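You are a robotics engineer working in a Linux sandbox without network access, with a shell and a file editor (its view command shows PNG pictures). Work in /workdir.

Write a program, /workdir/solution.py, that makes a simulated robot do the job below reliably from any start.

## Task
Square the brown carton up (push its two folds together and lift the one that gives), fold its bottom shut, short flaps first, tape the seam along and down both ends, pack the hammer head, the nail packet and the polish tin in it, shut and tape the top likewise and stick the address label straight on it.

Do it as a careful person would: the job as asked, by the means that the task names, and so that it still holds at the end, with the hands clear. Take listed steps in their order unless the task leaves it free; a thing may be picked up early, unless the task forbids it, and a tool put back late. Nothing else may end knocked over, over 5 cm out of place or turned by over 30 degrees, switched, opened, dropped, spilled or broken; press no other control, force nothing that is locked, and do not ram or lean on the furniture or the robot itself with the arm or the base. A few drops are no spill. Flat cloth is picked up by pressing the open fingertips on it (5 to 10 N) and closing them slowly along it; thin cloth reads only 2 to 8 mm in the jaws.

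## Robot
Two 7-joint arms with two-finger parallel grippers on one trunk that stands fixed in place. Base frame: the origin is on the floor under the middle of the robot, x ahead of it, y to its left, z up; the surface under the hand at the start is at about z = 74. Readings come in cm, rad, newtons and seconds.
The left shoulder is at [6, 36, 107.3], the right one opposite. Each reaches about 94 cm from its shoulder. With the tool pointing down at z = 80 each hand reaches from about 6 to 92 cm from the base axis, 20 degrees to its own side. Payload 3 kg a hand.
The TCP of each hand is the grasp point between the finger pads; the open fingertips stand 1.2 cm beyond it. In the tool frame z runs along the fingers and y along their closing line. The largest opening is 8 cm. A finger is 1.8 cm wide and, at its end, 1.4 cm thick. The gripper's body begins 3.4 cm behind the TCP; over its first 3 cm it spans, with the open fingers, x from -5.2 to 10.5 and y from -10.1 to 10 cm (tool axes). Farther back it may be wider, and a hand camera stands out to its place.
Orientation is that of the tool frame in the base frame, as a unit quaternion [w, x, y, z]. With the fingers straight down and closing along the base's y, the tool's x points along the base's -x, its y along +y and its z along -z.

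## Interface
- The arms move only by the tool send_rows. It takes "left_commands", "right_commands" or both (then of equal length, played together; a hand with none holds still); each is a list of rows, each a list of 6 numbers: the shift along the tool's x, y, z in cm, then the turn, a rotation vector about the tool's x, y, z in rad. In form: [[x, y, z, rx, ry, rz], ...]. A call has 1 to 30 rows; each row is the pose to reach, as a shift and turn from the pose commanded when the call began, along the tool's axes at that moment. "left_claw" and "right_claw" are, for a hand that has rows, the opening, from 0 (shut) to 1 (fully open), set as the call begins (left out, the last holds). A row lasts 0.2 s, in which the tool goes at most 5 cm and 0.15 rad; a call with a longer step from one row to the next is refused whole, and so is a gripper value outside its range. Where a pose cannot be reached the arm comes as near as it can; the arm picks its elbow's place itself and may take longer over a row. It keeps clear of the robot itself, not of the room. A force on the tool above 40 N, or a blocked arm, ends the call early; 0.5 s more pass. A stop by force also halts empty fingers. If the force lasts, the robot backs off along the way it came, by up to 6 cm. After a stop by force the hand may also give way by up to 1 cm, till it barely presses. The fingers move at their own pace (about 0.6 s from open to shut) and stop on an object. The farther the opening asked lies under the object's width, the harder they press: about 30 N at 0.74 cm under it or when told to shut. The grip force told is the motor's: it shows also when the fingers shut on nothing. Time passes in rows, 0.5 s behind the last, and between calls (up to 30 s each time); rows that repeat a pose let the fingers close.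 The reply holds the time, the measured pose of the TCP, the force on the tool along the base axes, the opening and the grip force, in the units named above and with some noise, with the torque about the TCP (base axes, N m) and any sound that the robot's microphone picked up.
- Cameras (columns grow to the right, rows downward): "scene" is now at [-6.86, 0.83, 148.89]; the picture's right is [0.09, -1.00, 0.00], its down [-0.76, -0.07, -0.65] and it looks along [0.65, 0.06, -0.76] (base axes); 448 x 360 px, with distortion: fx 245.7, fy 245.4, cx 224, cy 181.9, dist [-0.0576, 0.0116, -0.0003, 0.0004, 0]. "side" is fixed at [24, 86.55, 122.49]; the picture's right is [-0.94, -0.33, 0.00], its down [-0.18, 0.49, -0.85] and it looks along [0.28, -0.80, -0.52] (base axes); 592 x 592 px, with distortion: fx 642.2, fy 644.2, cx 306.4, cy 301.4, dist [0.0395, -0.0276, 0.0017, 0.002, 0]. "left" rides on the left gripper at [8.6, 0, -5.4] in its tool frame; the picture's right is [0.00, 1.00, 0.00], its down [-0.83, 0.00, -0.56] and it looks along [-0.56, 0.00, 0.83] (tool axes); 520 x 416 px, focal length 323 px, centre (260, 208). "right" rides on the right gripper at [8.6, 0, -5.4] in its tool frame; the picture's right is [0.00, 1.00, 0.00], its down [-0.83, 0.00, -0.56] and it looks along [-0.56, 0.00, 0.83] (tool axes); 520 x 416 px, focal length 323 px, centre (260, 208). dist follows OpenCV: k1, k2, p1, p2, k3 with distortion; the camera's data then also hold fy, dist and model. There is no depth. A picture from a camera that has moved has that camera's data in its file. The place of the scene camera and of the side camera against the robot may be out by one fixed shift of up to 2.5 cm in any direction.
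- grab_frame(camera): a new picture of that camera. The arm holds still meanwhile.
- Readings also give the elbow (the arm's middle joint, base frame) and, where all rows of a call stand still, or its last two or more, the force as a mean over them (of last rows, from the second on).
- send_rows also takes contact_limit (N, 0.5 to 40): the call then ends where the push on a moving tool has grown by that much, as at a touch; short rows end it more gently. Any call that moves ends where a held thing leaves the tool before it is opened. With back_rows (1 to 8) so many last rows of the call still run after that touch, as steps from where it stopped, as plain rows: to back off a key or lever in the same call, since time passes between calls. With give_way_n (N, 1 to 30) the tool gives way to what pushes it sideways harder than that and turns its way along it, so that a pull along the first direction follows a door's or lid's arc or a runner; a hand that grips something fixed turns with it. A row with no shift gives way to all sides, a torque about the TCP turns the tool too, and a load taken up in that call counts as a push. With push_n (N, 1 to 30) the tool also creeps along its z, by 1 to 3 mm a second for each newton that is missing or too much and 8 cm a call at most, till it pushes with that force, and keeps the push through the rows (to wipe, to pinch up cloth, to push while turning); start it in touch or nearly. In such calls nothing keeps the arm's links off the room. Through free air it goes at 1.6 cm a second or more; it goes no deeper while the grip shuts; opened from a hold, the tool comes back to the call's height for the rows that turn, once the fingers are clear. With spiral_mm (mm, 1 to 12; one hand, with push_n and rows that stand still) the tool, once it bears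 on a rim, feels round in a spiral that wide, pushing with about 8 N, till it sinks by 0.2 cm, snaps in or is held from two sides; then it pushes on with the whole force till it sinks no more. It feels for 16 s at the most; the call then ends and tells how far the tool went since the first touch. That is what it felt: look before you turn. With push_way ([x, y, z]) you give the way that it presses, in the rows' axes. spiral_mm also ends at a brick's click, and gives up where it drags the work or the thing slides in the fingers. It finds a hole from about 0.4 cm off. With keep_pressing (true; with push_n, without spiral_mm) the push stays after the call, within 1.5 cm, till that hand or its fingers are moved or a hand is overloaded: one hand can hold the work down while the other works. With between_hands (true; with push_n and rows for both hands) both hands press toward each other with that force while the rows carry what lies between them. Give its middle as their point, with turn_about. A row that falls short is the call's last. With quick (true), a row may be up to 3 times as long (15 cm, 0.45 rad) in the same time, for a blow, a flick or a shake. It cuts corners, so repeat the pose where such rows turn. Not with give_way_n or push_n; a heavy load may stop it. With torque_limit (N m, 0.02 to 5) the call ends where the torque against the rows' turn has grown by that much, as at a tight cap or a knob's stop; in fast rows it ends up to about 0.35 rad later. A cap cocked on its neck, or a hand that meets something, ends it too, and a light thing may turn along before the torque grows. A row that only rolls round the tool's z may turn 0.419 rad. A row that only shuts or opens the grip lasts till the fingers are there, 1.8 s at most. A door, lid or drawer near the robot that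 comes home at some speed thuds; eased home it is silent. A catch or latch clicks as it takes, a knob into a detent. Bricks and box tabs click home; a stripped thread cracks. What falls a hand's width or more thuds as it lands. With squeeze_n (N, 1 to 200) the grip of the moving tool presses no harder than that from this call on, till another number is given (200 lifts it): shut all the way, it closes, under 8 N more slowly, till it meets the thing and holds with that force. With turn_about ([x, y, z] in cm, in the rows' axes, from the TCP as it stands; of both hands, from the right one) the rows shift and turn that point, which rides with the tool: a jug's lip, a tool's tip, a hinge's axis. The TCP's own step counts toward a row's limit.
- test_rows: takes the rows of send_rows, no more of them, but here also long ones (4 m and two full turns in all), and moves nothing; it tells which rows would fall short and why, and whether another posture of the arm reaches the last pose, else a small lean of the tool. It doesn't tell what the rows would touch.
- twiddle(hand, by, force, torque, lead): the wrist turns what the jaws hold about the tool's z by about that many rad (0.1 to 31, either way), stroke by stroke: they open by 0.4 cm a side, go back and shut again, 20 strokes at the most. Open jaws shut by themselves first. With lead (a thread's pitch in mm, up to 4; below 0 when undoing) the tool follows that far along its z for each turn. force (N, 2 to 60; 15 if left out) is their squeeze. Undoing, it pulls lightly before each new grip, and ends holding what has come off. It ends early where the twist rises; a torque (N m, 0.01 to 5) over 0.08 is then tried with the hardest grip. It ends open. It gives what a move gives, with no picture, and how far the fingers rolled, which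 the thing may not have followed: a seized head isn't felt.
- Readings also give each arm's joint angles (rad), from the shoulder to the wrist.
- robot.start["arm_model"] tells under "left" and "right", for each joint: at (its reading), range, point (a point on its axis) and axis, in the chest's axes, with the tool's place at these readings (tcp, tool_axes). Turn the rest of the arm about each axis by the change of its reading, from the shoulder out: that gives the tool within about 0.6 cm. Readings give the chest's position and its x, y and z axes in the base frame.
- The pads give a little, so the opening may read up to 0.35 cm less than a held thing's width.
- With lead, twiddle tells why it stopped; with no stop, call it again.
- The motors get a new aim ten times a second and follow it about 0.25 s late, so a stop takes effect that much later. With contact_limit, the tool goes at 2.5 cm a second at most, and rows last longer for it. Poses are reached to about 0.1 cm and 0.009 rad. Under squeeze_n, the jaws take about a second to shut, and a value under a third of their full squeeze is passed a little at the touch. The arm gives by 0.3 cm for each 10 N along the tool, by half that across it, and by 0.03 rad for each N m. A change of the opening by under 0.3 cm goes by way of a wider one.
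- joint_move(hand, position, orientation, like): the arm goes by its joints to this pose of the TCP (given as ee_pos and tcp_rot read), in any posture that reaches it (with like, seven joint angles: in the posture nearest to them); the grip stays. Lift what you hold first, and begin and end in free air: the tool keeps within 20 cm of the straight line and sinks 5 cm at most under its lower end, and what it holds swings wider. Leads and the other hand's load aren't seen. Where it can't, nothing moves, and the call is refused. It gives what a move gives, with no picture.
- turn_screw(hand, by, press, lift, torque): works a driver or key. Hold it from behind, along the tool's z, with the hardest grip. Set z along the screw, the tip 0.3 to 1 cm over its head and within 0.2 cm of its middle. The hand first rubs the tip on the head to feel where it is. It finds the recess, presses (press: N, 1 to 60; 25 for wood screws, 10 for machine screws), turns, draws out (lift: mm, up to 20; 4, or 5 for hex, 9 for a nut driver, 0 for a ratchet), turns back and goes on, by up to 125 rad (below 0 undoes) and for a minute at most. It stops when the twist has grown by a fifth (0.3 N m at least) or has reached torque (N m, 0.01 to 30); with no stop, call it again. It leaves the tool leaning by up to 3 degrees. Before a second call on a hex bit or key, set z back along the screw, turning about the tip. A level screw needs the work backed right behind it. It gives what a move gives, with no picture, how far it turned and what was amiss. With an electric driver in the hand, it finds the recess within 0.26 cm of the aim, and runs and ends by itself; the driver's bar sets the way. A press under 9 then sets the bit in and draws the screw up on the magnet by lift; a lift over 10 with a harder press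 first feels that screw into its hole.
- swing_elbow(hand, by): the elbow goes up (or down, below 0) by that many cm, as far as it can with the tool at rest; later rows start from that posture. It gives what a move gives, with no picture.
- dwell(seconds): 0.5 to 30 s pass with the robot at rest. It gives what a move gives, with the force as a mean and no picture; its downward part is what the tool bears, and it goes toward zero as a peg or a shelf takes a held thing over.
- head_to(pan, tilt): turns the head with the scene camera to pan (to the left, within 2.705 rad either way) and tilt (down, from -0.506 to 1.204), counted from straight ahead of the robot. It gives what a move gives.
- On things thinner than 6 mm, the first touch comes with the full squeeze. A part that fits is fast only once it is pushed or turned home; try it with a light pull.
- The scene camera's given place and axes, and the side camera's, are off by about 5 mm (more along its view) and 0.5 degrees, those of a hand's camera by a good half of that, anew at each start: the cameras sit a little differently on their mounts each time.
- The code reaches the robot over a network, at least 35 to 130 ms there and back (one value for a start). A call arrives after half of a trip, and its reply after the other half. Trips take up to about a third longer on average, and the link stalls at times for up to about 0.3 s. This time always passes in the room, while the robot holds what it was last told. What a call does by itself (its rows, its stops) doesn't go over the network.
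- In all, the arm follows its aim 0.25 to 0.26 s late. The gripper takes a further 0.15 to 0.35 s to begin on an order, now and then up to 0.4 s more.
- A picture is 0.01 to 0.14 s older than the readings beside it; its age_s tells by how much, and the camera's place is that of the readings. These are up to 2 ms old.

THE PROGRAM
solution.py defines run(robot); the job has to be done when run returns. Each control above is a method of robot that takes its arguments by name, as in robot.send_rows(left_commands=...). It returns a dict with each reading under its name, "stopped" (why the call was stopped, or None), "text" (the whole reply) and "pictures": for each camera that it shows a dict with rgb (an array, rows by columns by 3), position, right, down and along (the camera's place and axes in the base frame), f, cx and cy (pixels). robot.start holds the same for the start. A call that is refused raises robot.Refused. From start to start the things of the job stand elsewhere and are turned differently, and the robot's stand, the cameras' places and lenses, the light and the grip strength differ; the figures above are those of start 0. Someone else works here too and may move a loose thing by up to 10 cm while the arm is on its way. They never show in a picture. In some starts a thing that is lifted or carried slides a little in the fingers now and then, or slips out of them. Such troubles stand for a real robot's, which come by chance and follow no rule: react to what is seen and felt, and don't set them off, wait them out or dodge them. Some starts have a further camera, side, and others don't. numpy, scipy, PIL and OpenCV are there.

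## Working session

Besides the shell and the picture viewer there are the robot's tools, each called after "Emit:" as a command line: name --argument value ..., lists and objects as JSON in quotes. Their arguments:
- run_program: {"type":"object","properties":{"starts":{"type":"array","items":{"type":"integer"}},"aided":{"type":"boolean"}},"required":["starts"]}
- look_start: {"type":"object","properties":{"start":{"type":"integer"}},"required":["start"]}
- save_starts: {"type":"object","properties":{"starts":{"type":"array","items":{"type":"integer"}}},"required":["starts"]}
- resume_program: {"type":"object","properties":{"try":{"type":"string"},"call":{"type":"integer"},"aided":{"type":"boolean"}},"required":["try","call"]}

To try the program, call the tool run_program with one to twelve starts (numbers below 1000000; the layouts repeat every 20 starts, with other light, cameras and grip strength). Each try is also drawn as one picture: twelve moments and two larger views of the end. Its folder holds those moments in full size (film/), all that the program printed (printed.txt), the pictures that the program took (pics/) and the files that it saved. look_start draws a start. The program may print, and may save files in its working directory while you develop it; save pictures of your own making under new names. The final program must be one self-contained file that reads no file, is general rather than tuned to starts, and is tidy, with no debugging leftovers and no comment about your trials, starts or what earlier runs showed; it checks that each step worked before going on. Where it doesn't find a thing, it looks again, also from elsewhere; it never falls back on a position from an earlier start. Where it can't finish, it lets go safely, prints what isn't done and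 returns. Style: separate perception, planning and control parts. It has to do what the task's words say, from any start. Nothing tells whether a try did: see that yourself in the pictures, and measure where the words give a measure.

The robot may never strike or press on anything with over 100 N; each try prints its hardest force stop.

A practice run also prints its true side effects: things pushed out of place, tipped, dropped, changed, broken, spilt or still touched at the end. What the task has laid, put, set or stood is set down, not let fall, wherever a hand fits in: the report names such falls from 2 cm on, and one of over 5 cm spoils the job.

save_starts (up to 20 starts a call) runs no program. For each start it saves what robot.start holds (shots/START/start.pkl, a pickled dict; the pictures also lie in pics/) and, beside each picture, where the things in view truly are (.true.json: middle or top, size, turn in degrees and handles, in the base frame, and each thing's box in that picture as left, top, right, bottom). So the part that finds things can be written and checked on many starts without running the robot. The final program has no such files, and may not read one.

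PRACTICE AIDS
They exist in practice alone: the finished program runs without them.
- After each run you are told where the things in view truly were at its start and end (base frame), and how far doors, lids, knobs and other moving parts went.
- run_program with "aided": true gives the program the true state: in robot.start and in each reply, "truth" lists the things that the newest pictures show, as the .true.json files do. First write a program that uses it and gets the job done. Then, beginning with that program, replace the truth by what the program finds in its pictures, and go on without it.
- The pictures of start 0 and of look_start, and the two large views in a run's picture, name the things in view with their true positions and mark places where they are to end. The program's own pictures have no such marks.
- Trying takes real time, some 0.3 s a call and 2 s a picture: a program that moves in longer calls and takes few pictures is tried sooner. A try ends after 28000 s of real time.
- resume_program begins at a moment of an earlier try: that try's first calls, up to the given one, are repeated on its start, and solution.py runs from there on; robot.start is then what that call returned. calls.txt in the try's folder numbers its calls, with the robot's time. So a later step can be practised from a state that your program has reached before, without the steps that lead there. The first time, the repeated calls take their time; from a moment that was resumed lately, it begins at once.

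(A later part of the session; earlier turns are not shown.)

```bash
cd /workdir && cat src/f_job.py
```

```text
# ======================================================================================================
# The job
# ======================================================================================================

TRIES_PER_STEP = 6


def check(condition, complaint):
    if not condition:
        raise Trouble(complaint)


class Job:
    """The steps of the job, each of which looks first, acts and then checks its result."""

    def __init__(self, robot):
        self.hands = Hands(robot)
        self.first_views = [View.of(hand, picture) for hand, picture in robot.start['pictures'].items() if hand in SIDE]
        self.arms = {hand: Arm(robot.start['arm_model'][hand], vec(*robot.start['chest position'])) for hand in SIDE}
        self.cameras = self.table = self.site = self.carton = None
        self.expected = None    # the state that the carton is being brought into
        self.pinning = False    # whether the left hand is holding the flaps down
        self.places = {}        # the frame of each thing that lies on the table
        self.held = None        # the hand that carries something, that thing and the pose for putting it back
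        self.seat = Seat()
        self.cut = False        # whether the tape for the present seam has been laid and cut
        self.rests = {}         # where each thing lay that was taken up and is not back yet

    def steps(self):
        return [('find the things', self.survey),
                ('square the carton up', self.square_up),
                ('stand the carton on its top', self.stand_up),
                ('fold the short bottom flaps', self.fold_short_flaps),
                ('turn the seam into reach', self.spin),
                ('shut and tape the bottom', self.shut_and_tape),
                ('turn the carton upright', self.overturn),
                ('spread the long top flaps', self.splay),
                *[(f'pack the {item.name}', lambda item=item: self.pack(item)) for item in ITEMS],
                ('fold the short top flaps', self.fold_short_flaps),
                ('shut and tape the top', self.shut_and_tape),
                ('stick the label on', self.label)]

    # ---- looking

    @property
    def height(self):
        """The height at which the hands pass over the carton and the small things."""
        tops = [np.vstack(carton.bulk)[:, 2].max() for carton in (self.carton, self.expected) if carton]
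        return max([TABLE_HEIGHT + FEEDER_TOP] + tops) + HEADROOM

    @property
    def free_arms(self):
        return {hand: arm for hand, arm in self.arms.items() if hand == 'right' or not self.pinning}

    def view(self, hand):
        return self.cameras.develop(self.hands.view(hand))

    def parts(self, *leaving_out):
        """The parts of all that is on the table or will be put back on it, but for some things."""
        names = {thing.name for thing in leaving_out}
        parts = [part for thing, place in (*self.places.items(), *self.rests.items())
                 if thing.name not in names for part in place.place(thing.bulk)]
        return parts + (self.carton.bulk if self.carton and FLAT not in leaving_out else [])

    def obstacles(self, *leaving_out, also=()):
        return Obstacles([*self.parts(*leaving_out), *PEDESTALS, *also])

    def point_cameras(self, frame, poses):
        """Bring the hands that are free as near to their poses as they can get, each on its own side; returns those hands."""
        poses = {hand: pose for hand, pose in poses.items() if hand in self.free_arms}
        for hand, pose in poses.items():
            if SIDE[hand] * (self.hands.aim[hand][0] - frame.origin)[1] < -12:
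                self.hands.travel(self.height, frame, **{hand: pose})
        with contextlib.suppress(Short):
            self.hands.travel(self.height, frame, FULL_OPENING, hold=3, **poses)
        return list(poses)

    def photograph(self, viewpoints):
        middle = Frame(vec(0, 6, TABLE_HEIGHT))
        return [self.hands.view(hand) for numbers in viewpoints for hand in self.point_cameras(middle, survey_poses(*numbers))]

    def find(self, thing, views, reach=None):
        """Look for a thing in some views, within a reach of its last place or anywhere, and note where it is."""
        allowed = on_table(self.table) & (within(self.places[thing], reach) if reach else True)
        if thing in ITEMS:      # the floor is as grey as they may be
            views = [over_table(view, self.table, TABLE_HEIGHT) for view in views]
        arguments = (views, TABLE_HEIGHT, self.parts(thing), allowed)
        found = (find_feeder(*arguments) if thing is FEEDER else find_flat(*arguments, self.places.get(FLAT)) if thing is FLAT
                 else find_thing(thing, *arguments))
        if found:
            self.places[thing] = found
        return found

    def find_again(self, thing, views):
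        """Look for a thing near its last place, and then all over the table."""
        found = self.find(thing, views, 14)
        for viewpoints in (SURVEY, SECOND_SURVEY):
            if not found:
                views = views + [self.cameras.develop(view) for view in self.photograph(viewpoints)]
                found = self.find(thing, views)
        check(found, f'the {thing.name} is not to be seen')
        return found

    def look_out(self):
        """Views from opposite corners of the site, by the hands that are free."""
        hands = self.point_cameras(lookout_frame(self.site), lookout_poses())
        for hand in hands:
            self.hands.unwind(hand)
        return [self.view(hand) for hand in hands]

    def look_at_carton(self, *alternatives):
        """Find the carton as it should be now, as it was, or in one of some other states; returns the views."""
        guesses, views = [guess for guess in (self.expected, self.carton, *alternatives) if guess], self.look_out()
        known = hand_parts(self.hands.pose('left'), self.hands.width('left')) if self.pinning else ()
        found = find_carton(views, guesses, known)
        if not found:
            views += [self.cameras.develop(view) for view in self.photograph(SURVEY)]
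            found = find_carton(views, guesses, known)
        check(found, 'the carton does not look as it should')
        self.carton, self.expected = found, None
        return views

    def sees_inside(self, item):
        """Look down into the carton for an item."""
        pose = self.carton.frame.pose(viewpoint((-3, 0, 33), 0, 20))
        self.make_way('left', pose)
        self.hands.travel(self.height, opening=FULL_OPENING, hold=3, left=pose)
        inside = self.carton.frame.moved(3.5 * EZ)
        return coloured_area([self.view('left')], item.colour, inside, LENGTH / 2 - 1, WIDTH / 2 - 1) > 9

    def survey(self):
        views, wanted = list(self.first_views), (LEAFLET, FEEDER, GUN, FLAT, TIN, PACKET, HAMMER)
        for viewpoints in (SURVEY, SECOND_SURVEY):
            views += self.photograph(viewpoints)
            self.cameras, self.places = Cameras(views, TABLE_HEIGHT), {}
            developed = [self.cameras.develop(view) for view in views]
            self.table = find_table(developed, TABLE_HEIGHT)
            missing = [thing.name for thing in wanted if not self.find(thing, developed)]
            if not missing:
                break
        check(not missing, 'not found: ' + ', '.join(missing))

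    def choose_site(self, work, yaws, movable):
        """Choose the best frame for some work: clear of what must stay put and, if that can be, of movable things and near
        the carton. Returns its room (1 is ample)."""
        near = self.carton.frame if self.carton else self.places[FLAT]
        loose = [Obstacles(self.places[thing].place(thing.bulk)) for thing in movable]

        def cost(frame):
            return 0.005 * frame.gap(near) + 0.1 * sum(thing.clearance(frame.to_base(work.low_space)) < 1.3 for thing in loose)

        self.site, room = work.best_frame(self.arms, Obstacles(self.parts(FLAT, *movable)), self.table, yaws, cost)
        return room

    # ---- handling loose things

    def make_way(self, hand, goal):
        """Park the other hand if it stands near the way to a goal."""
        other, = set(SIDE) - {hand}
        if not self.pinning and SIDE[hand] * (goal[0] - self.hands.aim[other][0])[1] < 33:
            aside = np.clip(SIDE[other] * goal[0][1] + 34, 54, 68)
            self.hands.travel(self.height, **{other: (vec(44, aside * SIDE[other], TABLE_HEIGHT + 35), upright())})

    def approach(self, thing, plan, height):
        """Bring a hand over a thing until it has seen it stay in place. plan() gives the hand, its pose and maybe more."""
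        for _ in range(4):
            planned = plan()
            check(planned, f'no hand gets at the {thing.name}')
            hand, pose, *more = planned
            before = self.places[thing]
            self.make_way(hand, pose)
            over = overlooking(thing, pose, height)
            blind = thing in FALLEN or self.arms[hand].rehearse([BASE], [over])[0][0] < 0
            self.hands.travel(self.height, opening=FULL_OPENING, hold=3, **{hand: shifted(pose, height * EZ) if blind else over})
            if blind:       # one view says little about a fallen gun, and far out the camera cannot be turned down
                return planned
            period = min(thing.period, 180) if thing in ITEMS else 360
            now = self.find_again(thing, [self.view(hand)]).nearest_turn(before, period)
            if before.gap(now) < 1.2 and abs(now.yaw - before.yaw) < 10 and np.allclose(self.hands.aim[hand][0], over[0], atol=1):
                return hand, now.pose(before.local_pose(pose)), *more
        raise Trouble(f'the {thing.name} does not stay in one place')

    def grasp(self, thing):
        return plan_grasps(thing, [self.places[thing]], self.obstacles(thing), self.free_arms)[0]

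    def pick_up(self, thing, height):
        """Grasp a thing on the table, after dragging it to where a hand gets at it if need be; returns that hand."""
        def plan():
            if not self.grasp(thing):
                things = [item for item in ITEMS if item in self.places] if thing in ITEMS else [thing]
                self.clear_away(things, self.site.origin[None], self.carton.bulk)
            return self.grasp(thing)

        hand, pose = self.approach(thing, plan, height)
        self.hands.go(hand, shifted(pose, 4.5 * EZ), opening=grasp_opening(thing))
        check(not self.hands.touch(hand, pose, 6, step=0.6), f'the fingers met something beside the {thing.name}')
        self.hands.grip(hand, 0)
        check(min(grasp_width(thing), thing.size[2]) - 0.6 < self.hands.width(hand) < grasp_width(thing) + 0.6,
              f'the {thing.name} is not in the fingers')
        self.held = hand, thing, self.rests.setdefault(thing, self.places[thing]).pose(self.places[thing].local_pose(pose))
        return hand

    def set_down(self, hand, pose):
        """Lower what a hand holds until it, or the hand, is borne, and let go."""
        self.hands.touch(hand, shifted(pose, -1.5 * EZ), 3)
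        self.hands.grip(hand, self.hands.width(hand) + 1.0, 4)
        self.held = None
        self.hands.shift(hand, 14 * EZ)

    def put_back(self):
        hand, thing, pose = self.held
        self.hands.go(hand, shifted(pose, 18 * EZ), shifted(pose, 2.5 * EZ), hold=3)
        self.set_down(hand, pose)
        self.places[thing] = self.rests[thing]

    def drag(self, thing, plan):
        """Drag a thing under the fingertips; plan() gives the hand, its pose and the shift. Returns a view after it."""
        hands, above = self.hands, 13 if thing in ITEMS else 15
        hand, pose, shift = self.approach(thing, plan, above)
        if thing is GUN:
            self.rests.setdefault(GUN, self.places[GUN])
        self.make_way(hand, shifted(pose, shift))
        hands.go(hand, shifted(pose, 1.5 * EZ), opening=DRAG_OPENING, hold=3)
        check(hands.bear_down(hand, 10) and hands.pose(hand)[0][2] > pose[0][2] - 1, f'the fingers do not meet the {thing.name}')
        with contextlib.suppress(Trouble):     # the look that follows tells how far the thing came
            hands.shift(hand, shift, step=1.0, hold=2, limits={'contact_limit': 18})
        self.places[thing] = Frame(self.places[thing].origin + (hands.aim[hand][0] - pose[0]) * (1, 1, 0), self.places[thing].yaw)
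        with contextlib.suppress(Short):
            hands.go(hand, shifted(hands.aim[hand], 3 * EZ), overlooking(thing, hands.aim[hand], above))
        hands.grip(hand, FULL_OPENING)
        return self.view(hand)

    def clear_away(self, things, space, bulk):
        """Drag things out of a space (points), to where a hand can lift them beside some bulk. Returns whether any needed it."""
        def good(thing, places, spare, *ignored):
            grasps = plan_grasps(thing, places, self.obstacles(FLAT, thing, *ignored, also=bulk), self.free_arms, spare)
            return [grasp and Obstacles(place.place(thing.bulk)).clearance(space) > 1 + 1.5 * spare
                    for place, grasp in zip(places, grasps)]

        def plan(thing, *ignored):
            place, obstacles = self.places[thing], self.obstacles(thing, *ignored)
            dragging = Dragging(thing, place, obstacles, self.free_arms, *top_points(thing, place, obstacles))
            plans = (dragging.to_where(self.table, lambda places: good(thing, places, spare, *ignored)) for spare in (0.9, 0.3))
            return next(filter(None, plans), None)

        for drags in range(9):
            misplaced = [thing for thing in things if not good(thing, [self.places[thing]], 0)[0]]
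            if not misplaced:
                return drags > 0
            thing = max(misplaced, key=lambda thing: self.places[thing].gap(self.site))
            if not plan(thing):
                others = [item for item in ITEMS if item in things and item is not thing]
                past_others = plan(thing, *others)
                check(past_others, f'there is no free place for the {thing.name}')
                body = self.places[thing].to_base(1.5 * cloud(thing.bulk))
                swept = [body + share * past_others[2] for share in np.linspace(0, 1, 9)]
                self.clear_away(others, np.vstack([space, *swept]), bulk)
            self.find_again(thing, [self.drag(thing, lambda: plan(thing))])
        raise Trouble('the things stay in the way')

    # ---- squaring up

    def lay_out(self):
        """Slide the flat carton to a site with room for opening it, after clearing the way there."""
        work, yaws = squaring_work(), (-15, -10, -5, 0)
        if self.choose_site(work, yaws, ITEMS) < 0.45:
            self.choose_site(work, yaws, (*ITEMS, GUN))
        for _ in range(5):
            flat = self.places[FLAT]
            turn = wrap(self.site.yaw - flat.yaw)
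            in_place = flat.gap(self.site) < 0.9 and abs(turn) < 3
            goal = flat if in_place else Frame(self.site.origin, flat.yaw + np.clip(turn, -100, 100))
< truncated lines 275-483 >
... given."""
        poses, frame = [self.seat.pose(*key) for key in keys], self.carton.frame
        if force:
            return self.hands.push(force, frame=frame, **{'step': 0.5, 'hold': 3, **options}, right=poses)
        return self.hands.go('right', *poses, frame=frame, **{'step': 0.4, 'swing': 0.05, 'hold': 4, **options})

    def twist_gun(self, twist, key):
        """Take the roller to a key, with the hand turned on past the gun. A hanging gun slides a little as it is twisted."""
        self.seat = Seat(self.seat.slid + SLIDE * abs(twist - self.seat.twist) * cos(key[2]) ** 2, twist)
        self.roll(key)

    def drag_on_roller(self):
        return self.carton.frame.axes[:, 0] @ self.hands.force('right')

    def roll_along_wall(self, end, tilt, *heights):
        """Feel for the far (1) or the near (-1) wall and press the roller along it through some heights; returns the wall's x.

        The wall pries the handle open in a weak grip. The hand then turns on, which wedges the handle between the pads.
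        """
        def moment():
            return 100 * self.carton.frame.axes[:, 1] @ self.hands.torque('right')

        unloaded = moment()
        beyond = self.seat.pose(self.roller()[0] - 3.2 * end, heights[0], tilt)
        check(self.hands.touch('right', beyond, 2.5, self.carton.frame, 0.25), 'the roller does not meet the wall')
        touching, depth, twist = self.roller()[0], TAPE_PRESSURE * roller_give(tilt), 0.0
        for z in heights:
            for _ in range(12):
                self.twist_gun(end * twist, (touching - end * depth, z, tilt))
                by_moment = (moment() - unloaded) / self.seat.lever(tilt)[2]
                pressure = end * np.average([self.drag_on_roller(), by_moment], weights=(1, 2))
                missing = TAPE_PRESSURE - pressure
                if -1.5 < missing < 0.6 or missing > 0 and twist == MOST_TWIST:
                    break
                if missing > 0 and depth == MOST_GIVE:
                    twist = min(twist + 5 * missing, MOST_TWIST)
                else:
                    depth = min(depth + missing * roller_give(tilt), MOST_GIVE)
            check(3.5 < pressure < 9, 'the roller does not bear on the wall')
        return touching - end * ROLLER_RADIUS

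    def tape_far_end(self):
        """Roll up the far wall and over its edge; returns the edge's x."""
        top, low = self.carton.stance.top, leg_end(self.carton.stance)
        self.roll(*taping_keys(self.carton.stance)[:4], step=4, swing=0.12)
        edge = self.roll_along_wall(1, FAR_TILT, *np.linspace(low, top - 0.6, 4))
        if self.seat.twist:
            self.twist_gun(0, self.roller())
        self.roll((self.roller()[0], top + 0.5, TOP_TILT), (edge + 0.1, top + 1.3, TOP_TILT), (edge, top + 1.8, TOP_TILT))
        for x in (edge - 0.5, edge - 1.0, edge - 1.6):
            self.roll((self.roller()[0], top + 2, TOP_TILT), (x, top + 2, TOP_TILT), (x, top + 1.5, TOP_TILT), hold=1)
            self.roll((x, top + 1.5, TOP_TILT), force=7, hold=6)
            if self.drag_on_roller() < 1.8:
                return edge
        raise Trouble('the roller does not get over the far edge')

    def roll_on_top(self, x, tilt):
        """Roll along the seam; returns how much higher than it should the hand is there."""
        self.roll((x, self.roller()[1], tilt), force=7)
        surplus = self.roller()[1] + 0.2 - ROLLER_RADIUS - self.carton.stance.top
        check(abs(self.drag_on_roller()) < 3.5 and abs(surplus) < 2, 'the roller does not run on the seam')
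        return surplus

    def tape_seam(self, edge):
        """Roll to the near edge. On the way the lid tells how far the gun has slid, and the left hand moves aside."""
        self.roll_on_top(7.5, TOP_TILT)
        self.seat = Seat(self.seat.slid + self.roll_on_top(5, TOP_TILT))
        if self.carton.frame.to_local(self.hands.aim['left'][0])[1] < 3:
            self.hands.go('left', *steadying_way(self.carton.stance), frame=self.carton.frame, step=2)
            self.pin()
        self.roll_on_top(-3, -20)
        self.roll_on_top(edge + 1.2, EDGE_TILT)

    def tape_near_end(self, edge):
        """Roll off the near edge and down the wall, and tip the gun up until its blade cuts the tape."""
        top, low = self.carton.stance.top, leg_end(self.carton.stance)
        level, clear = self.roller()[1], edge - ROLLER_RADIUS - 0.8
        self.roll((edge - 0.6, level, EDGE_TILT), (clear, level, EDGE_TILT - 8), (clear, top - 1.4, NEAR_TILT))
        wall = self.roll_along_wall(-1, NEAR_TILT, top - 1.4, top - 0.7, low + 2, low + 0.3) + 0.4
        self.roll((self.roller()[0], low + 1, -55))
        for tilt in (-45, -41, -39, -37, -35, -34, -33, -32):
            self.roll(cutting_key(wall, low + 1, tilt), step=0.5, hold=2)
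            if self.hands.heard('snap'):
                break
            wall += 0.1 * (3.5 + self.drag_on_roller())
        check(self.hands.heard('snap'), 'the tape was not cut')
        self.roll(*taping_keys(self.carton.stance)[-3:], step=3, swing=0.12, hold=1)
        self.seat = Seat()

    def take_gun(self):
        """Pick up the gun wherever it lies, and hold it up near its own place."""
        self.pick_up(GUN, 17)
        (x, y, _), axes = self.held[2]
        height = TABLE_HEIGHT + self.carton.stance.top + 13
        self.hands.travel(height, hold=3, right=(vec(min(x, 62), y, height), axes))

    def run_gun(self):
        self.look_at_carton()
        self.take_gun()
        self.hands.raise_elbow('right')
        if self.hands.load('left') < 12:
            self.pin()
        near_edge = self.tape_far_end() - 2 * END
        self.tape_seam(near_edge)
        self.tape_near_end(near_edge)

    def return_gun(self):
        def is_back():
            return home.gap(self.places[GUN]) < 3 and abs(wrap(self.places[GUN].yaw - home.yaw)) < 15

        home = self.rests[GUN]
        if not self.held and not is_back():
            self.take_gun()
        if self.held:
            self.put_back()
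            self.hands.go('right', overlooking(GUN, home.pose(GUN_GRIP), 17), opening=FULL_OPENING, hold=4)
            check(self.find(GUN, [self.view('right')], 14) and is_back(), 'the tape gun is not back in its place')
        del self.rests[GUN]

    def look_for_gun(self):
        """Find the gun anywhere on the table, and the things that it may have knocked; returns the posture in which it lies."""
        views = [self.cameras.develop(view) for view in self.photograph(SURVEY + SECOND_SURVEY)]
        tin = self.places[TIN].place(TIN.bulk) if TIN in self.places else ()
        found = find_dropped_gun((GUN, *FALLEN), views, TABLE_HEIGHT, self.parts(GUN), tin, self.table)
        check(found, 'the tape gun is not to be seen')
        others = {thing: place for thing, place in self.places.items() if thing.name != GUN.name}
        self.places = others | dict([found])
        self.rests.pop(FLIPPED, None)
        for thing in others:
            self.find(thing, views, 14)
        return found[0]

    def turn_gun_over(self):
        """Lift the flipped gun by the end of its handle until it hangs, and lay it down the other way up."""
        hands, way = self.hands, laying_way()
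        frame = plan_laying(self.rests[GUN], self.obstacles(GUN), self.table, self.arms)
        check(frame, 'there is no free place for the tape gun')
        self.make_way('right', (frame.origin,))
        self.pick_up(FLIPPED, 17)
        hands.shift('right', 28 * EZ, step=1.5)
        hands.travel(self.height + 22, frame, hold=3, right=shifted(way[0], 4 * EZ))
        hands.go('right', *way[:-1], frame=frame, step=1.2, swing=0.06)
        self.set_down('right', frame.pose(way[-1]))

    def push_gun(self, posture, plan):
        hand, pose, shift = self.approach(posture, plan, 15)
        self.hands.go(hand, shifted(pose, 6 * EZ), opening=DRAG_OPENING, hold=3)
        check(not self.hands.touch(hand, pose, 6, step=0.6), 'the fingers met something beside the tape gun')
        self.hands.go(hand, shifted(pose, shift), step=0.8, hold=4)

    def right_gun(self):
        """Bring a dropped gun back onto its plate, in a place and at a turn at which a hand can take it."""
        def planner(plan):
            return lambda: plan(posture, self.places[posture], self.obstacles(GUN), self.table, self.arms)

        for _ in range(9):
            posture = self.look_for_gun()
            flat = posture in FLAT_POSTURES
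            if flat and self.grasp(posture):
                if posture is GUN:
                    return
                self.turn_gun_over()
            elif planner(plan_freeing)():
                self.drag(posture, planner(plan_freeing))
            else:
                self.push_gun(posture, planner(plan_turning if flat else plan_toppling))
        raise Trouble('the tape gun does not come to lie on its plate')

    def shut_and_tape(self):
        if not self.cut:
            self.shut_long_flaps()
            self.run_gun()
            self.cut = True
        self.return_gun()
        if self.pinning:
            self.hands.shift('left', (0, 2, 4), frame=self.carton.frame)
        self.pinning = self.cut = False
        views = self.look_at_carton()
        ends = {SIDE[hand]: self.view(hand) for hand in self.point_cameras(self.carton.frame, end_viewpoints(self.carton.stance))}
        legs = [taped_share([view], self.carton, end) for end, view in ends.items()]
        seam = taped_share([*views, *ends.values()], self.carton, 0)
        check(min(seam, *legs) > 0.8, 'the tape does not run along the seam and down both ends')

    # ---- packing

    def bring(self, item):
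        """Carry an item into the carton and set it down there."""
        hands, frame = self.hands, self.carton.frame
        hand = self.pick_up(item, 13)
        self.make_way(hand, (frame.origin,))
        x, y, yaw = PACKING[item]
        aside = frame.to_local(hands.aim[hand][0])[1]
        height = CARRY_HEIGHT if abs(aside) > 15 else CARRY_HEIGHT + 7
        hands.travel(TABLE_HEIGHT + height, frame, **{hand: (vec(x, np.sign(aside) * 16, height), upright(yaw))})
        hands.go(hand, *[(vec(x, y, z), upright(yaw)) for z in (height, UPRIGHT.top - 1)], frame=frame, step=3, hold=3)
        check(hands.width(hand) > 2, f'the {item.name} slipped out')
        self.set_down(hand, frame.pose((vec(x, y, UPRIGHT.top - 3), upright(yaw))))

    def pack(self, item):
        if not (item in self.rests and self.sees_inside(item)):
            self.bring(item)
            check(self.sees_inside(item), f'the {item.name} is not in the carton')
        self.look_at_carton()
        del self.places[item], self.rests[item]

    # ---- labelling

    def label(self):
        hands = self.hands
        self.approach(FEEDER, lambda: ('left', self.places[FEEDER].pose((vec(-4, 0, FEEDER_TOP), upright()))), 11)
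        feeder, frame = self.places[FEEDER], self.carton.frame
        around, held = label_scoop()
        hands.travel(TABLE_HEIGHT + 20, feeder, 2.2, left=shifted(around, (-3.5, 0, 0)))
        hands.go('left', around, frame=feeder, step=0.8, hold=2)
        hands.go('left', around, held, frame=feeder, step=0.35, hold=4, opening=0)
        hands.shift('left', (0.3, 0, 2), (1.5, 0, 5), (2, 0, 10), frame=feeder, step=0.5, hold=2)
        hands.travel(TABLE_HEIGHT + 22, frame, left=label_laying_pose(5.9, 8))
        hands.go('left', *[label_laying_pose(*key) for key in ((6.3, 5.8), (7.2, 4.5), (7.8, 3.5))],
                 frame=frame, step=0.4, hold=2)
        check(coloured_area([self.view('left')], LABEL.colour, frame.moved(LABEL_PLACE + 3 * EX), 2, 3) > 5,
              'the label is not in the fingers')
        hands.travel(self.height, frame, DRAG_OPENING, right=shifted(label_pinning_pose(5), (0, -2, 0)))
        hands.go('right', label_pinning_pose(0.8), frame=frame, step=1.5)
        hands.push(6, keep=True, right=[])
        hands.grip('left', 1.6, 4)
        hands.shift('left', (-1, 0.5, 0), (-2.5, 1.5, 0), (-4, 4, 1), frame=frame, step=0.4)
        hands.shift('right', 4 * EZ, step=1.5)
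        hands.travel(self.height, lookout_frame(self.site), FULL_OPENING, left=lookout_poses()['left'])
        for x in (3.3, 1.1, -1.1, -3.3):
            hands.travel(frame.origin[2] + UPRIGHT.top + 5, frame, 1.6, right=tip_at(LABEL_PLACE + vec(x, 0, 0.6), upright()))
            hands.push(6, right=[])
        views = self.look_at_carton()
        frame = self.carton.frame
        label = find_thing(LABEL, views, frame.origin[2] + UPRIGHT.top, (), within(frame, 11))
        check(label, 'the label is not on the carton')
        check(abs(wrap(label.yaw - frame.yaw, 180)) < 5, 'the label is not straight')

    # ---- trying again

    def persist(self, name, step):
        """Try a step some times, with a recovery before each new try."""
        for tried in range(TRIES_PER_STEP):
            try:
                if tried:
                    self.recover()
                return step()
            except Trouble as trouble:
                print(f'Trying to {name}: {trouble}.')
        raise Trouble(f'all tries to {name} failed')

    def free_hand(self):
        """Put back what a hand still carries."""
        if self.held and self.hands.width(self.held[0]) > 1:
            hand = self.held[0]
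            self.make_way(hand, self.hands.aim[hand])
            if self.seat.twist:
                self.twist_gun(0, self.roller())
            x, _, z = self.hands.aim[hand][0] - self.site.origin * EX
            away = np.clip(x / 6, -2, 2)
            self.hands.shift(hand, (away, 0, 1), (away, 0, max(self.height + 13 - z, 9)), step=2)
            self.put_back()
        self.held, self.seat = None, Seat()

    def let_go(self):
        """Put back what a hand still carries and draw both hands out of the work."""
        self.free_hand()
        self.pinning = False
        with contextlib.suppress(Short):
            self.hands.move(step=1.0, **{hand: [shifted(pose, -4 * pose[1][:, 2])] for hand, pose in self.hands.aim.items()})

    def recover(self):
        """Let go, and see what state the carton is in."""
        self.let_go()
        last = self.carton or self.expected
        if last:
            states = LYING_STATES if not last.stance else (AJAR,) if last.bends == SHUT and not self.cut else ()
            self.look_at_carton(*[replace(last, bends=bends) for bends in states])
            if not self.carton.stance and self.carton.bends[0] < 12:
                self.places[FLAT], self.carton = self.carton.frame, None
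        if GUN in self.rests:
            self.right_gun()


def run(robot):
    job = Job(robot)
    steps = job.steps()
    try:
        while steps:
            job.persist(*steps[0])
            del steps[0]
    except Trouble:
        print('Not done: ' + '; '.join(name for name, _ in steps) + '.')
        with contextlib.suppress(Trouble):
            job.let_go()
```

```bash
cd /workdir && cat src/e_control.py && grep -n "label\|LABEL" src/[abcd]_*.py
```

```text
# ======================================================================================================
# Control
# ======================================================================================================

class Trouble(Exception):
    """A step did not go as planned."""


class Short(Trouble):
    """An arm could not reach a pose."""


class Hands:
    """Moves the two hands along lists of poses and keeps track of what they were last told."""

    ROWS_PER_CALL = 30
    STIFFNESS = 33.0        # N for each cm that a hand gives
    TWIST = 0.03            # rad that it gives for each N m

    def __init__(self, robot):
        self.robot = robot
        self.reading = robot.start
        self.aim = {hand: self.pose(hand) for hand in SIDE}

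    def pose(self, hand):
        w, x, y, z = self.reading[hand + '_tcp_rot']
        return vec(*self.reading[hand + '_ee_pos']), Rotation.from_quat([x, y, z, w]).as_matrix()

    def force(self, hand):
        return vec(*self.reading[hand + '_ft_force'])

    def torque(self, hand):
        return vec(*self.reading[hand + '_ft_torque'])

    def load(self, *hands):
        return max(np.linalg.norm(self.force(hand)) for hand in hands)

    def width(self, hand):
        return self.reading[hand + '_grip_width']

    def heard(self, sound):
        return any(sound in line for line in self.reading['text'].splitlines() if line.startswith('heard'))

    def view(self, hand):
        return View.of(hand, self.robot.grab_frame(camera=hand)['pictures'][hand])

    def wait(self, seconds):
        self._order('dwell', seconds=seconds)

    def unloaded_pose(self, hand):
        """The measured pose less what the hand gives under its load."""
        position, axes = self.pose(hand)
        if self.load(hand) < 2.5:
            return position, axes
        twist = Rotation.from_rotvec(-self.TWIST * self.torque(hand)).as_matrix()
        return position - self.force(hand) / self.STIFFNESS, twist @ axes

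    def move(self, frame=BASE, step=4.5, swing=0.14, hold=1, opening=None, limits=None, **ways):
        """Move hands together through their poses (left=[...], right=[...]), given in a frame.

        step (cm) and swing (rad) bound a row, hold rows end the move, opening (cm) is set as it begins and limits go
        to send_rows. Returns whether a contact limit ended the move; any other stop raises Trouble.
        """
        limits, corrected = limits or {}, False
        ways = {hand: [frame.pose(pose) for pose in way] for hand, way in ways.items()}
        claws = {} if opening is None else {hand + '_claw': float(np.clip(opening / FULL_OPENING, 0, 1)) for hand in ways}
        while True:
            paths = self._paths(ways, step, swing, hold)
            part = {hand: path[:self.ROWS_PER_CALL] for hand, path in paths.items()}
            rows = {hand + '_commands': self._rows(hand, poses) for hand, poses in part.items()}
            self._order('send_rows', **rows, **claws, **limits)
            stopped = self.reading['stopped']
            strayed = [hand for hand, poses in part.items() if not self._arrive(hand, poses[-1], limits.get('push_way'))]
            if stopped and 'contact_limit' in limits and 'as much as was asked' in self.reading['text']:
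                return True
            if stopped:
                raise Trouble(f'a move was stopped ({stopped})')
            if strayed and (limits or corrected):
                raise Short('an arm fell short')
            if not strayed and len(paths[next(iter(paths))]) <= self.ROWS_PER_CALL:
                return False
            ways, corrected = {hand: path[self.ROWS_PER_CALL:] or path[-1:] for hand, path in paths.items()}, bool(strayed)

    def go(self, hand, *poses, **options):
        return self.move(**options, **{hand: poses})

    def shift(self, hand, *offsets, frame=BASE, **options):
        """Move one hand by offsets from its aim, along a frame's axes."""
        return self.go(hand, *[shifted(self.aim[hand], frame.axes @ offset) for offset in offsets], **options)

    def travel(self, height, frame=BASE, opening=None, hold=1, **goals):
        """Bring hands to their goals by way of a height (base frame). Arms that get stuck try again in a better posture."""
        def ways():
            return {hand: travel_way(hand, self.aim[hand], frame.pose(goal), height) for hand, goal in goals.items()}

        try:
            self.move(opening=opening, hold=hold, **ways())
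        except Short:
            in_free_air = min(self.aim[hand][0][2] for hand in goals) > height - 4
            for hand, way in ways().items():
                if in_free_air:
                    self.go_by_joints(hand, way[-2])
                else:
                    self.raise_elbow(hand)
            self.move(hold=hold, **ways())

    def grip(self, hand, opening, rows=5):
        self.go(hand, opening=opening, hold=rows)

    def touch(self, hand, pose, force, frame=BASE, step=0.4):
        """Move toward a pose until the hand meets something; returns whether it did."""
        return self.go(hand, pose, frame=frame, step=step, limits={'contact_limit': force})

    def bear_down(self, hand, force):
        """Lower a hand onto something hard until it presses with about a force; returns whether it met anything."""
        met = self.touch(hand, shifted(self.aim[hand], -3 * EZ), 2.5, step=0.25)
        for _ in range(2 * met):
            self.shift(hand, (self.force(hand)[2] - force) / self.STIFFNESS * EZ, step=0.1, hold=3)
        return met

    def push(self, force, way=-EZ, frame=BASE, keep=False, hold=5, step=0.6, swing=0.05, **ways):
        """Go through poses, or stand, while pressing with a force; way is along the frame's axes."""
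        limits = {'push_n': force, 'push_way': (self.aim[next(iter(ways))][1].T @ frame.axes @ way).tolist()}
        self.move(frame, step, swing, hold, limits={**limits, 'keep_pressing': True} if keep else limits, **ways)

    def go_by_joints(self, hand, pose):
        """Take an arm through free air to a pose in an easy posture, if it can get there."""
        x, y, z, w = Rotation.from_matrix(pose[1]).as_quat().tolist()
        with contextlib.suppress(Trouble):
            self._order('joint_move', hand=hand, position=pose[0].tolist(), orientation=[w, x, y, z], like=Arm.EASY.tolist())
        self.aim[hand] = self.pose(hand)

    def unwind(self, hand):
        """Bring an arm that stands in free air back to an easy posture if it has wound itself up."""
        if np.abs(vec(*self.reading[hand + '_joint angles'])[[2, 4]]).max() > 0.5:
            self.go_by_joints(hand, self.aim[hand])

    def raise_elbow(self, hand):
        self._order('swing_elbow', hand=hand, by=30)

    def _order(self, control, **arguments):
        try:
            self.reading = getattr(self.robot, control)(**arguments)
        except self.robot.Refused as refusal:
            raise Trouble(f'a move was refused ({refusal})') from refusal

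    def _paths(self, ways, step, swing, hold):
        paths = {hand: [] for hand in ways}
        last = {hand: self.aim[hand] for hand in ways}
        for k in range(max(len(way) for way in ways.values())):
            goal = {hand: way[k] if k < len(way) else last[hand] for hand, way in ways.items()}
            count = max(steps_needed(last[hand], goal[hand], step, swing) for hand in ways)
            for hand in ways:
                paths[hand] += [between(last[hand], goal[hand], share) for share in np.linspace(0, 1, count + 1)[1:]]
            last = goal
        return {hand: path + [last[hand]] * hold for hand, path in paths.items()}

    def _rows(self, hand, poses):
        position, axes = self.aim[hand]
        return [(axes.T @ (p - position)).tolist() + rotation_between(axes, r).tolist() for p, r in poses]

    def _arrive(self, hand, goal, push_way):
        """Bring the aim up to date after a call, so that it does not drift; returns whether the hand came to its goal."""
        position, axes = self.unloaded_pose(hand)
        if push_way is not None:
            way = self.aim[hand][1] @ push_way
            goal = shifted(goal, way * (way @ (position - goal[0])))
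        load = self.load(hand)
        arrived = (np.linalg.norm(position - goal[0]) < 0.9 + 0.03 * load
                   and np.linalg.norm(rotation_between(axes, goal[1])) < 0.06 + 0.003 * load)
        trust = 1.0 if self.reading['stopped'] or not arrived else 0.4 * (load < 2.5)
        self.aim[hand] = between(goal, (position, axes), trust)
        return arrived
src/a_geometry.py:1:"""Square up, tape, fill, shut and label a carton with two arms.
src/b_models.py:132:FEEDER = Thing('label feeder', 'grey', (box((-5.3, 5.7), (-5.9, 5.9), (0, 7.4)),), 90,
src/b_models.py:134:LABEL = Thing('address label', 'white', (box((-4.55, 4.55), (-2.9, 2.9), (0, 0.01)),), 180)
src/b_models.py:139:FEEDER_TOP, LABEL_ON_FEEDER = 7.5, -3.75
src/c_perception.py:298:    """The feeder's frame, with x along its label and away from the label's free end, or None."""
src/c_perception.py:300:    label = body and find_thing(LABEL, views, level + FEEDER_TOP, (), within(body, 6))
src/c_perception.py:301:    if not label:
src/c_perception.py:303:    yaw = label.yaw if label.to_local(body.origin)[0] > 0 else wrap(label.yaw + 180)
src/c_perception.py:304:    return Frame(label.origin, yaw).moved((-LABEL_ON_FEEDER, 0, -FEEDER_TOP))
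src/d_planning.py:261:# ---- labelling
src/d_planning.py:263:LABEL_PLACE = vec(0, 3.7, UPRIGHT.top)
src/d_planning.py:264:LABEL_PITCH, LABEL_ASIDE = 42.0, 1.2
src/d_planning.py:267:def label_axes(pitch):
src/d_planning.py:268:    """The left hand holding the label's end from behind and from the left, the label pointing along +x and down by a pitch."""
src/d_planning.py:272:def label_scoop():
src/d_planning.py:273:    """In the feeder's frame: the open fingers around the label's end, and the shut ones with that end bent up."""
src/d_planning.py:274:    along, normal = rot(EY, LABEL_PITCH) @ EX, rot(EY, LABEL_PITCH) @ EZ
src/d_planning.py:275:    held = vec(LABEL_ON_FEEDER - 1.5, LABEL_ASIDE, FEEDER_TOP) - 2.86 * along
src/d_planning.py:276:    return (held - 1.2 * normal + 0.65 * along, label_axes(LABEL_PITCH)), (held, label_axes(LABEL_PITCH))
src/d_planning.py:279:def label_laying_pose(behind, above):
src/d_planning.py:280:    """The left hand, behind and above the place of the label's far end."""
src/d_planning.py:281:    return LABEL_PLACE + vec(4.5 - behind, LABEL_ASIDE, above), label_axes(45)
src/d_planning.py:284:def label_pinning_pose(height):
src/d_planning.py:285:    return tip_at(LABEL_PLACE + vec(3.1, -1.2, height), lean(EY, 25, False), TIP_HALF)
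src/d_planning.py:381:    """From the long bottom flaps to the label."""
src/d_planning.py:396:              {'left': [label_laying_pose(5.9, 8), label_laying_pose(7.8, 3.5)]}]
```

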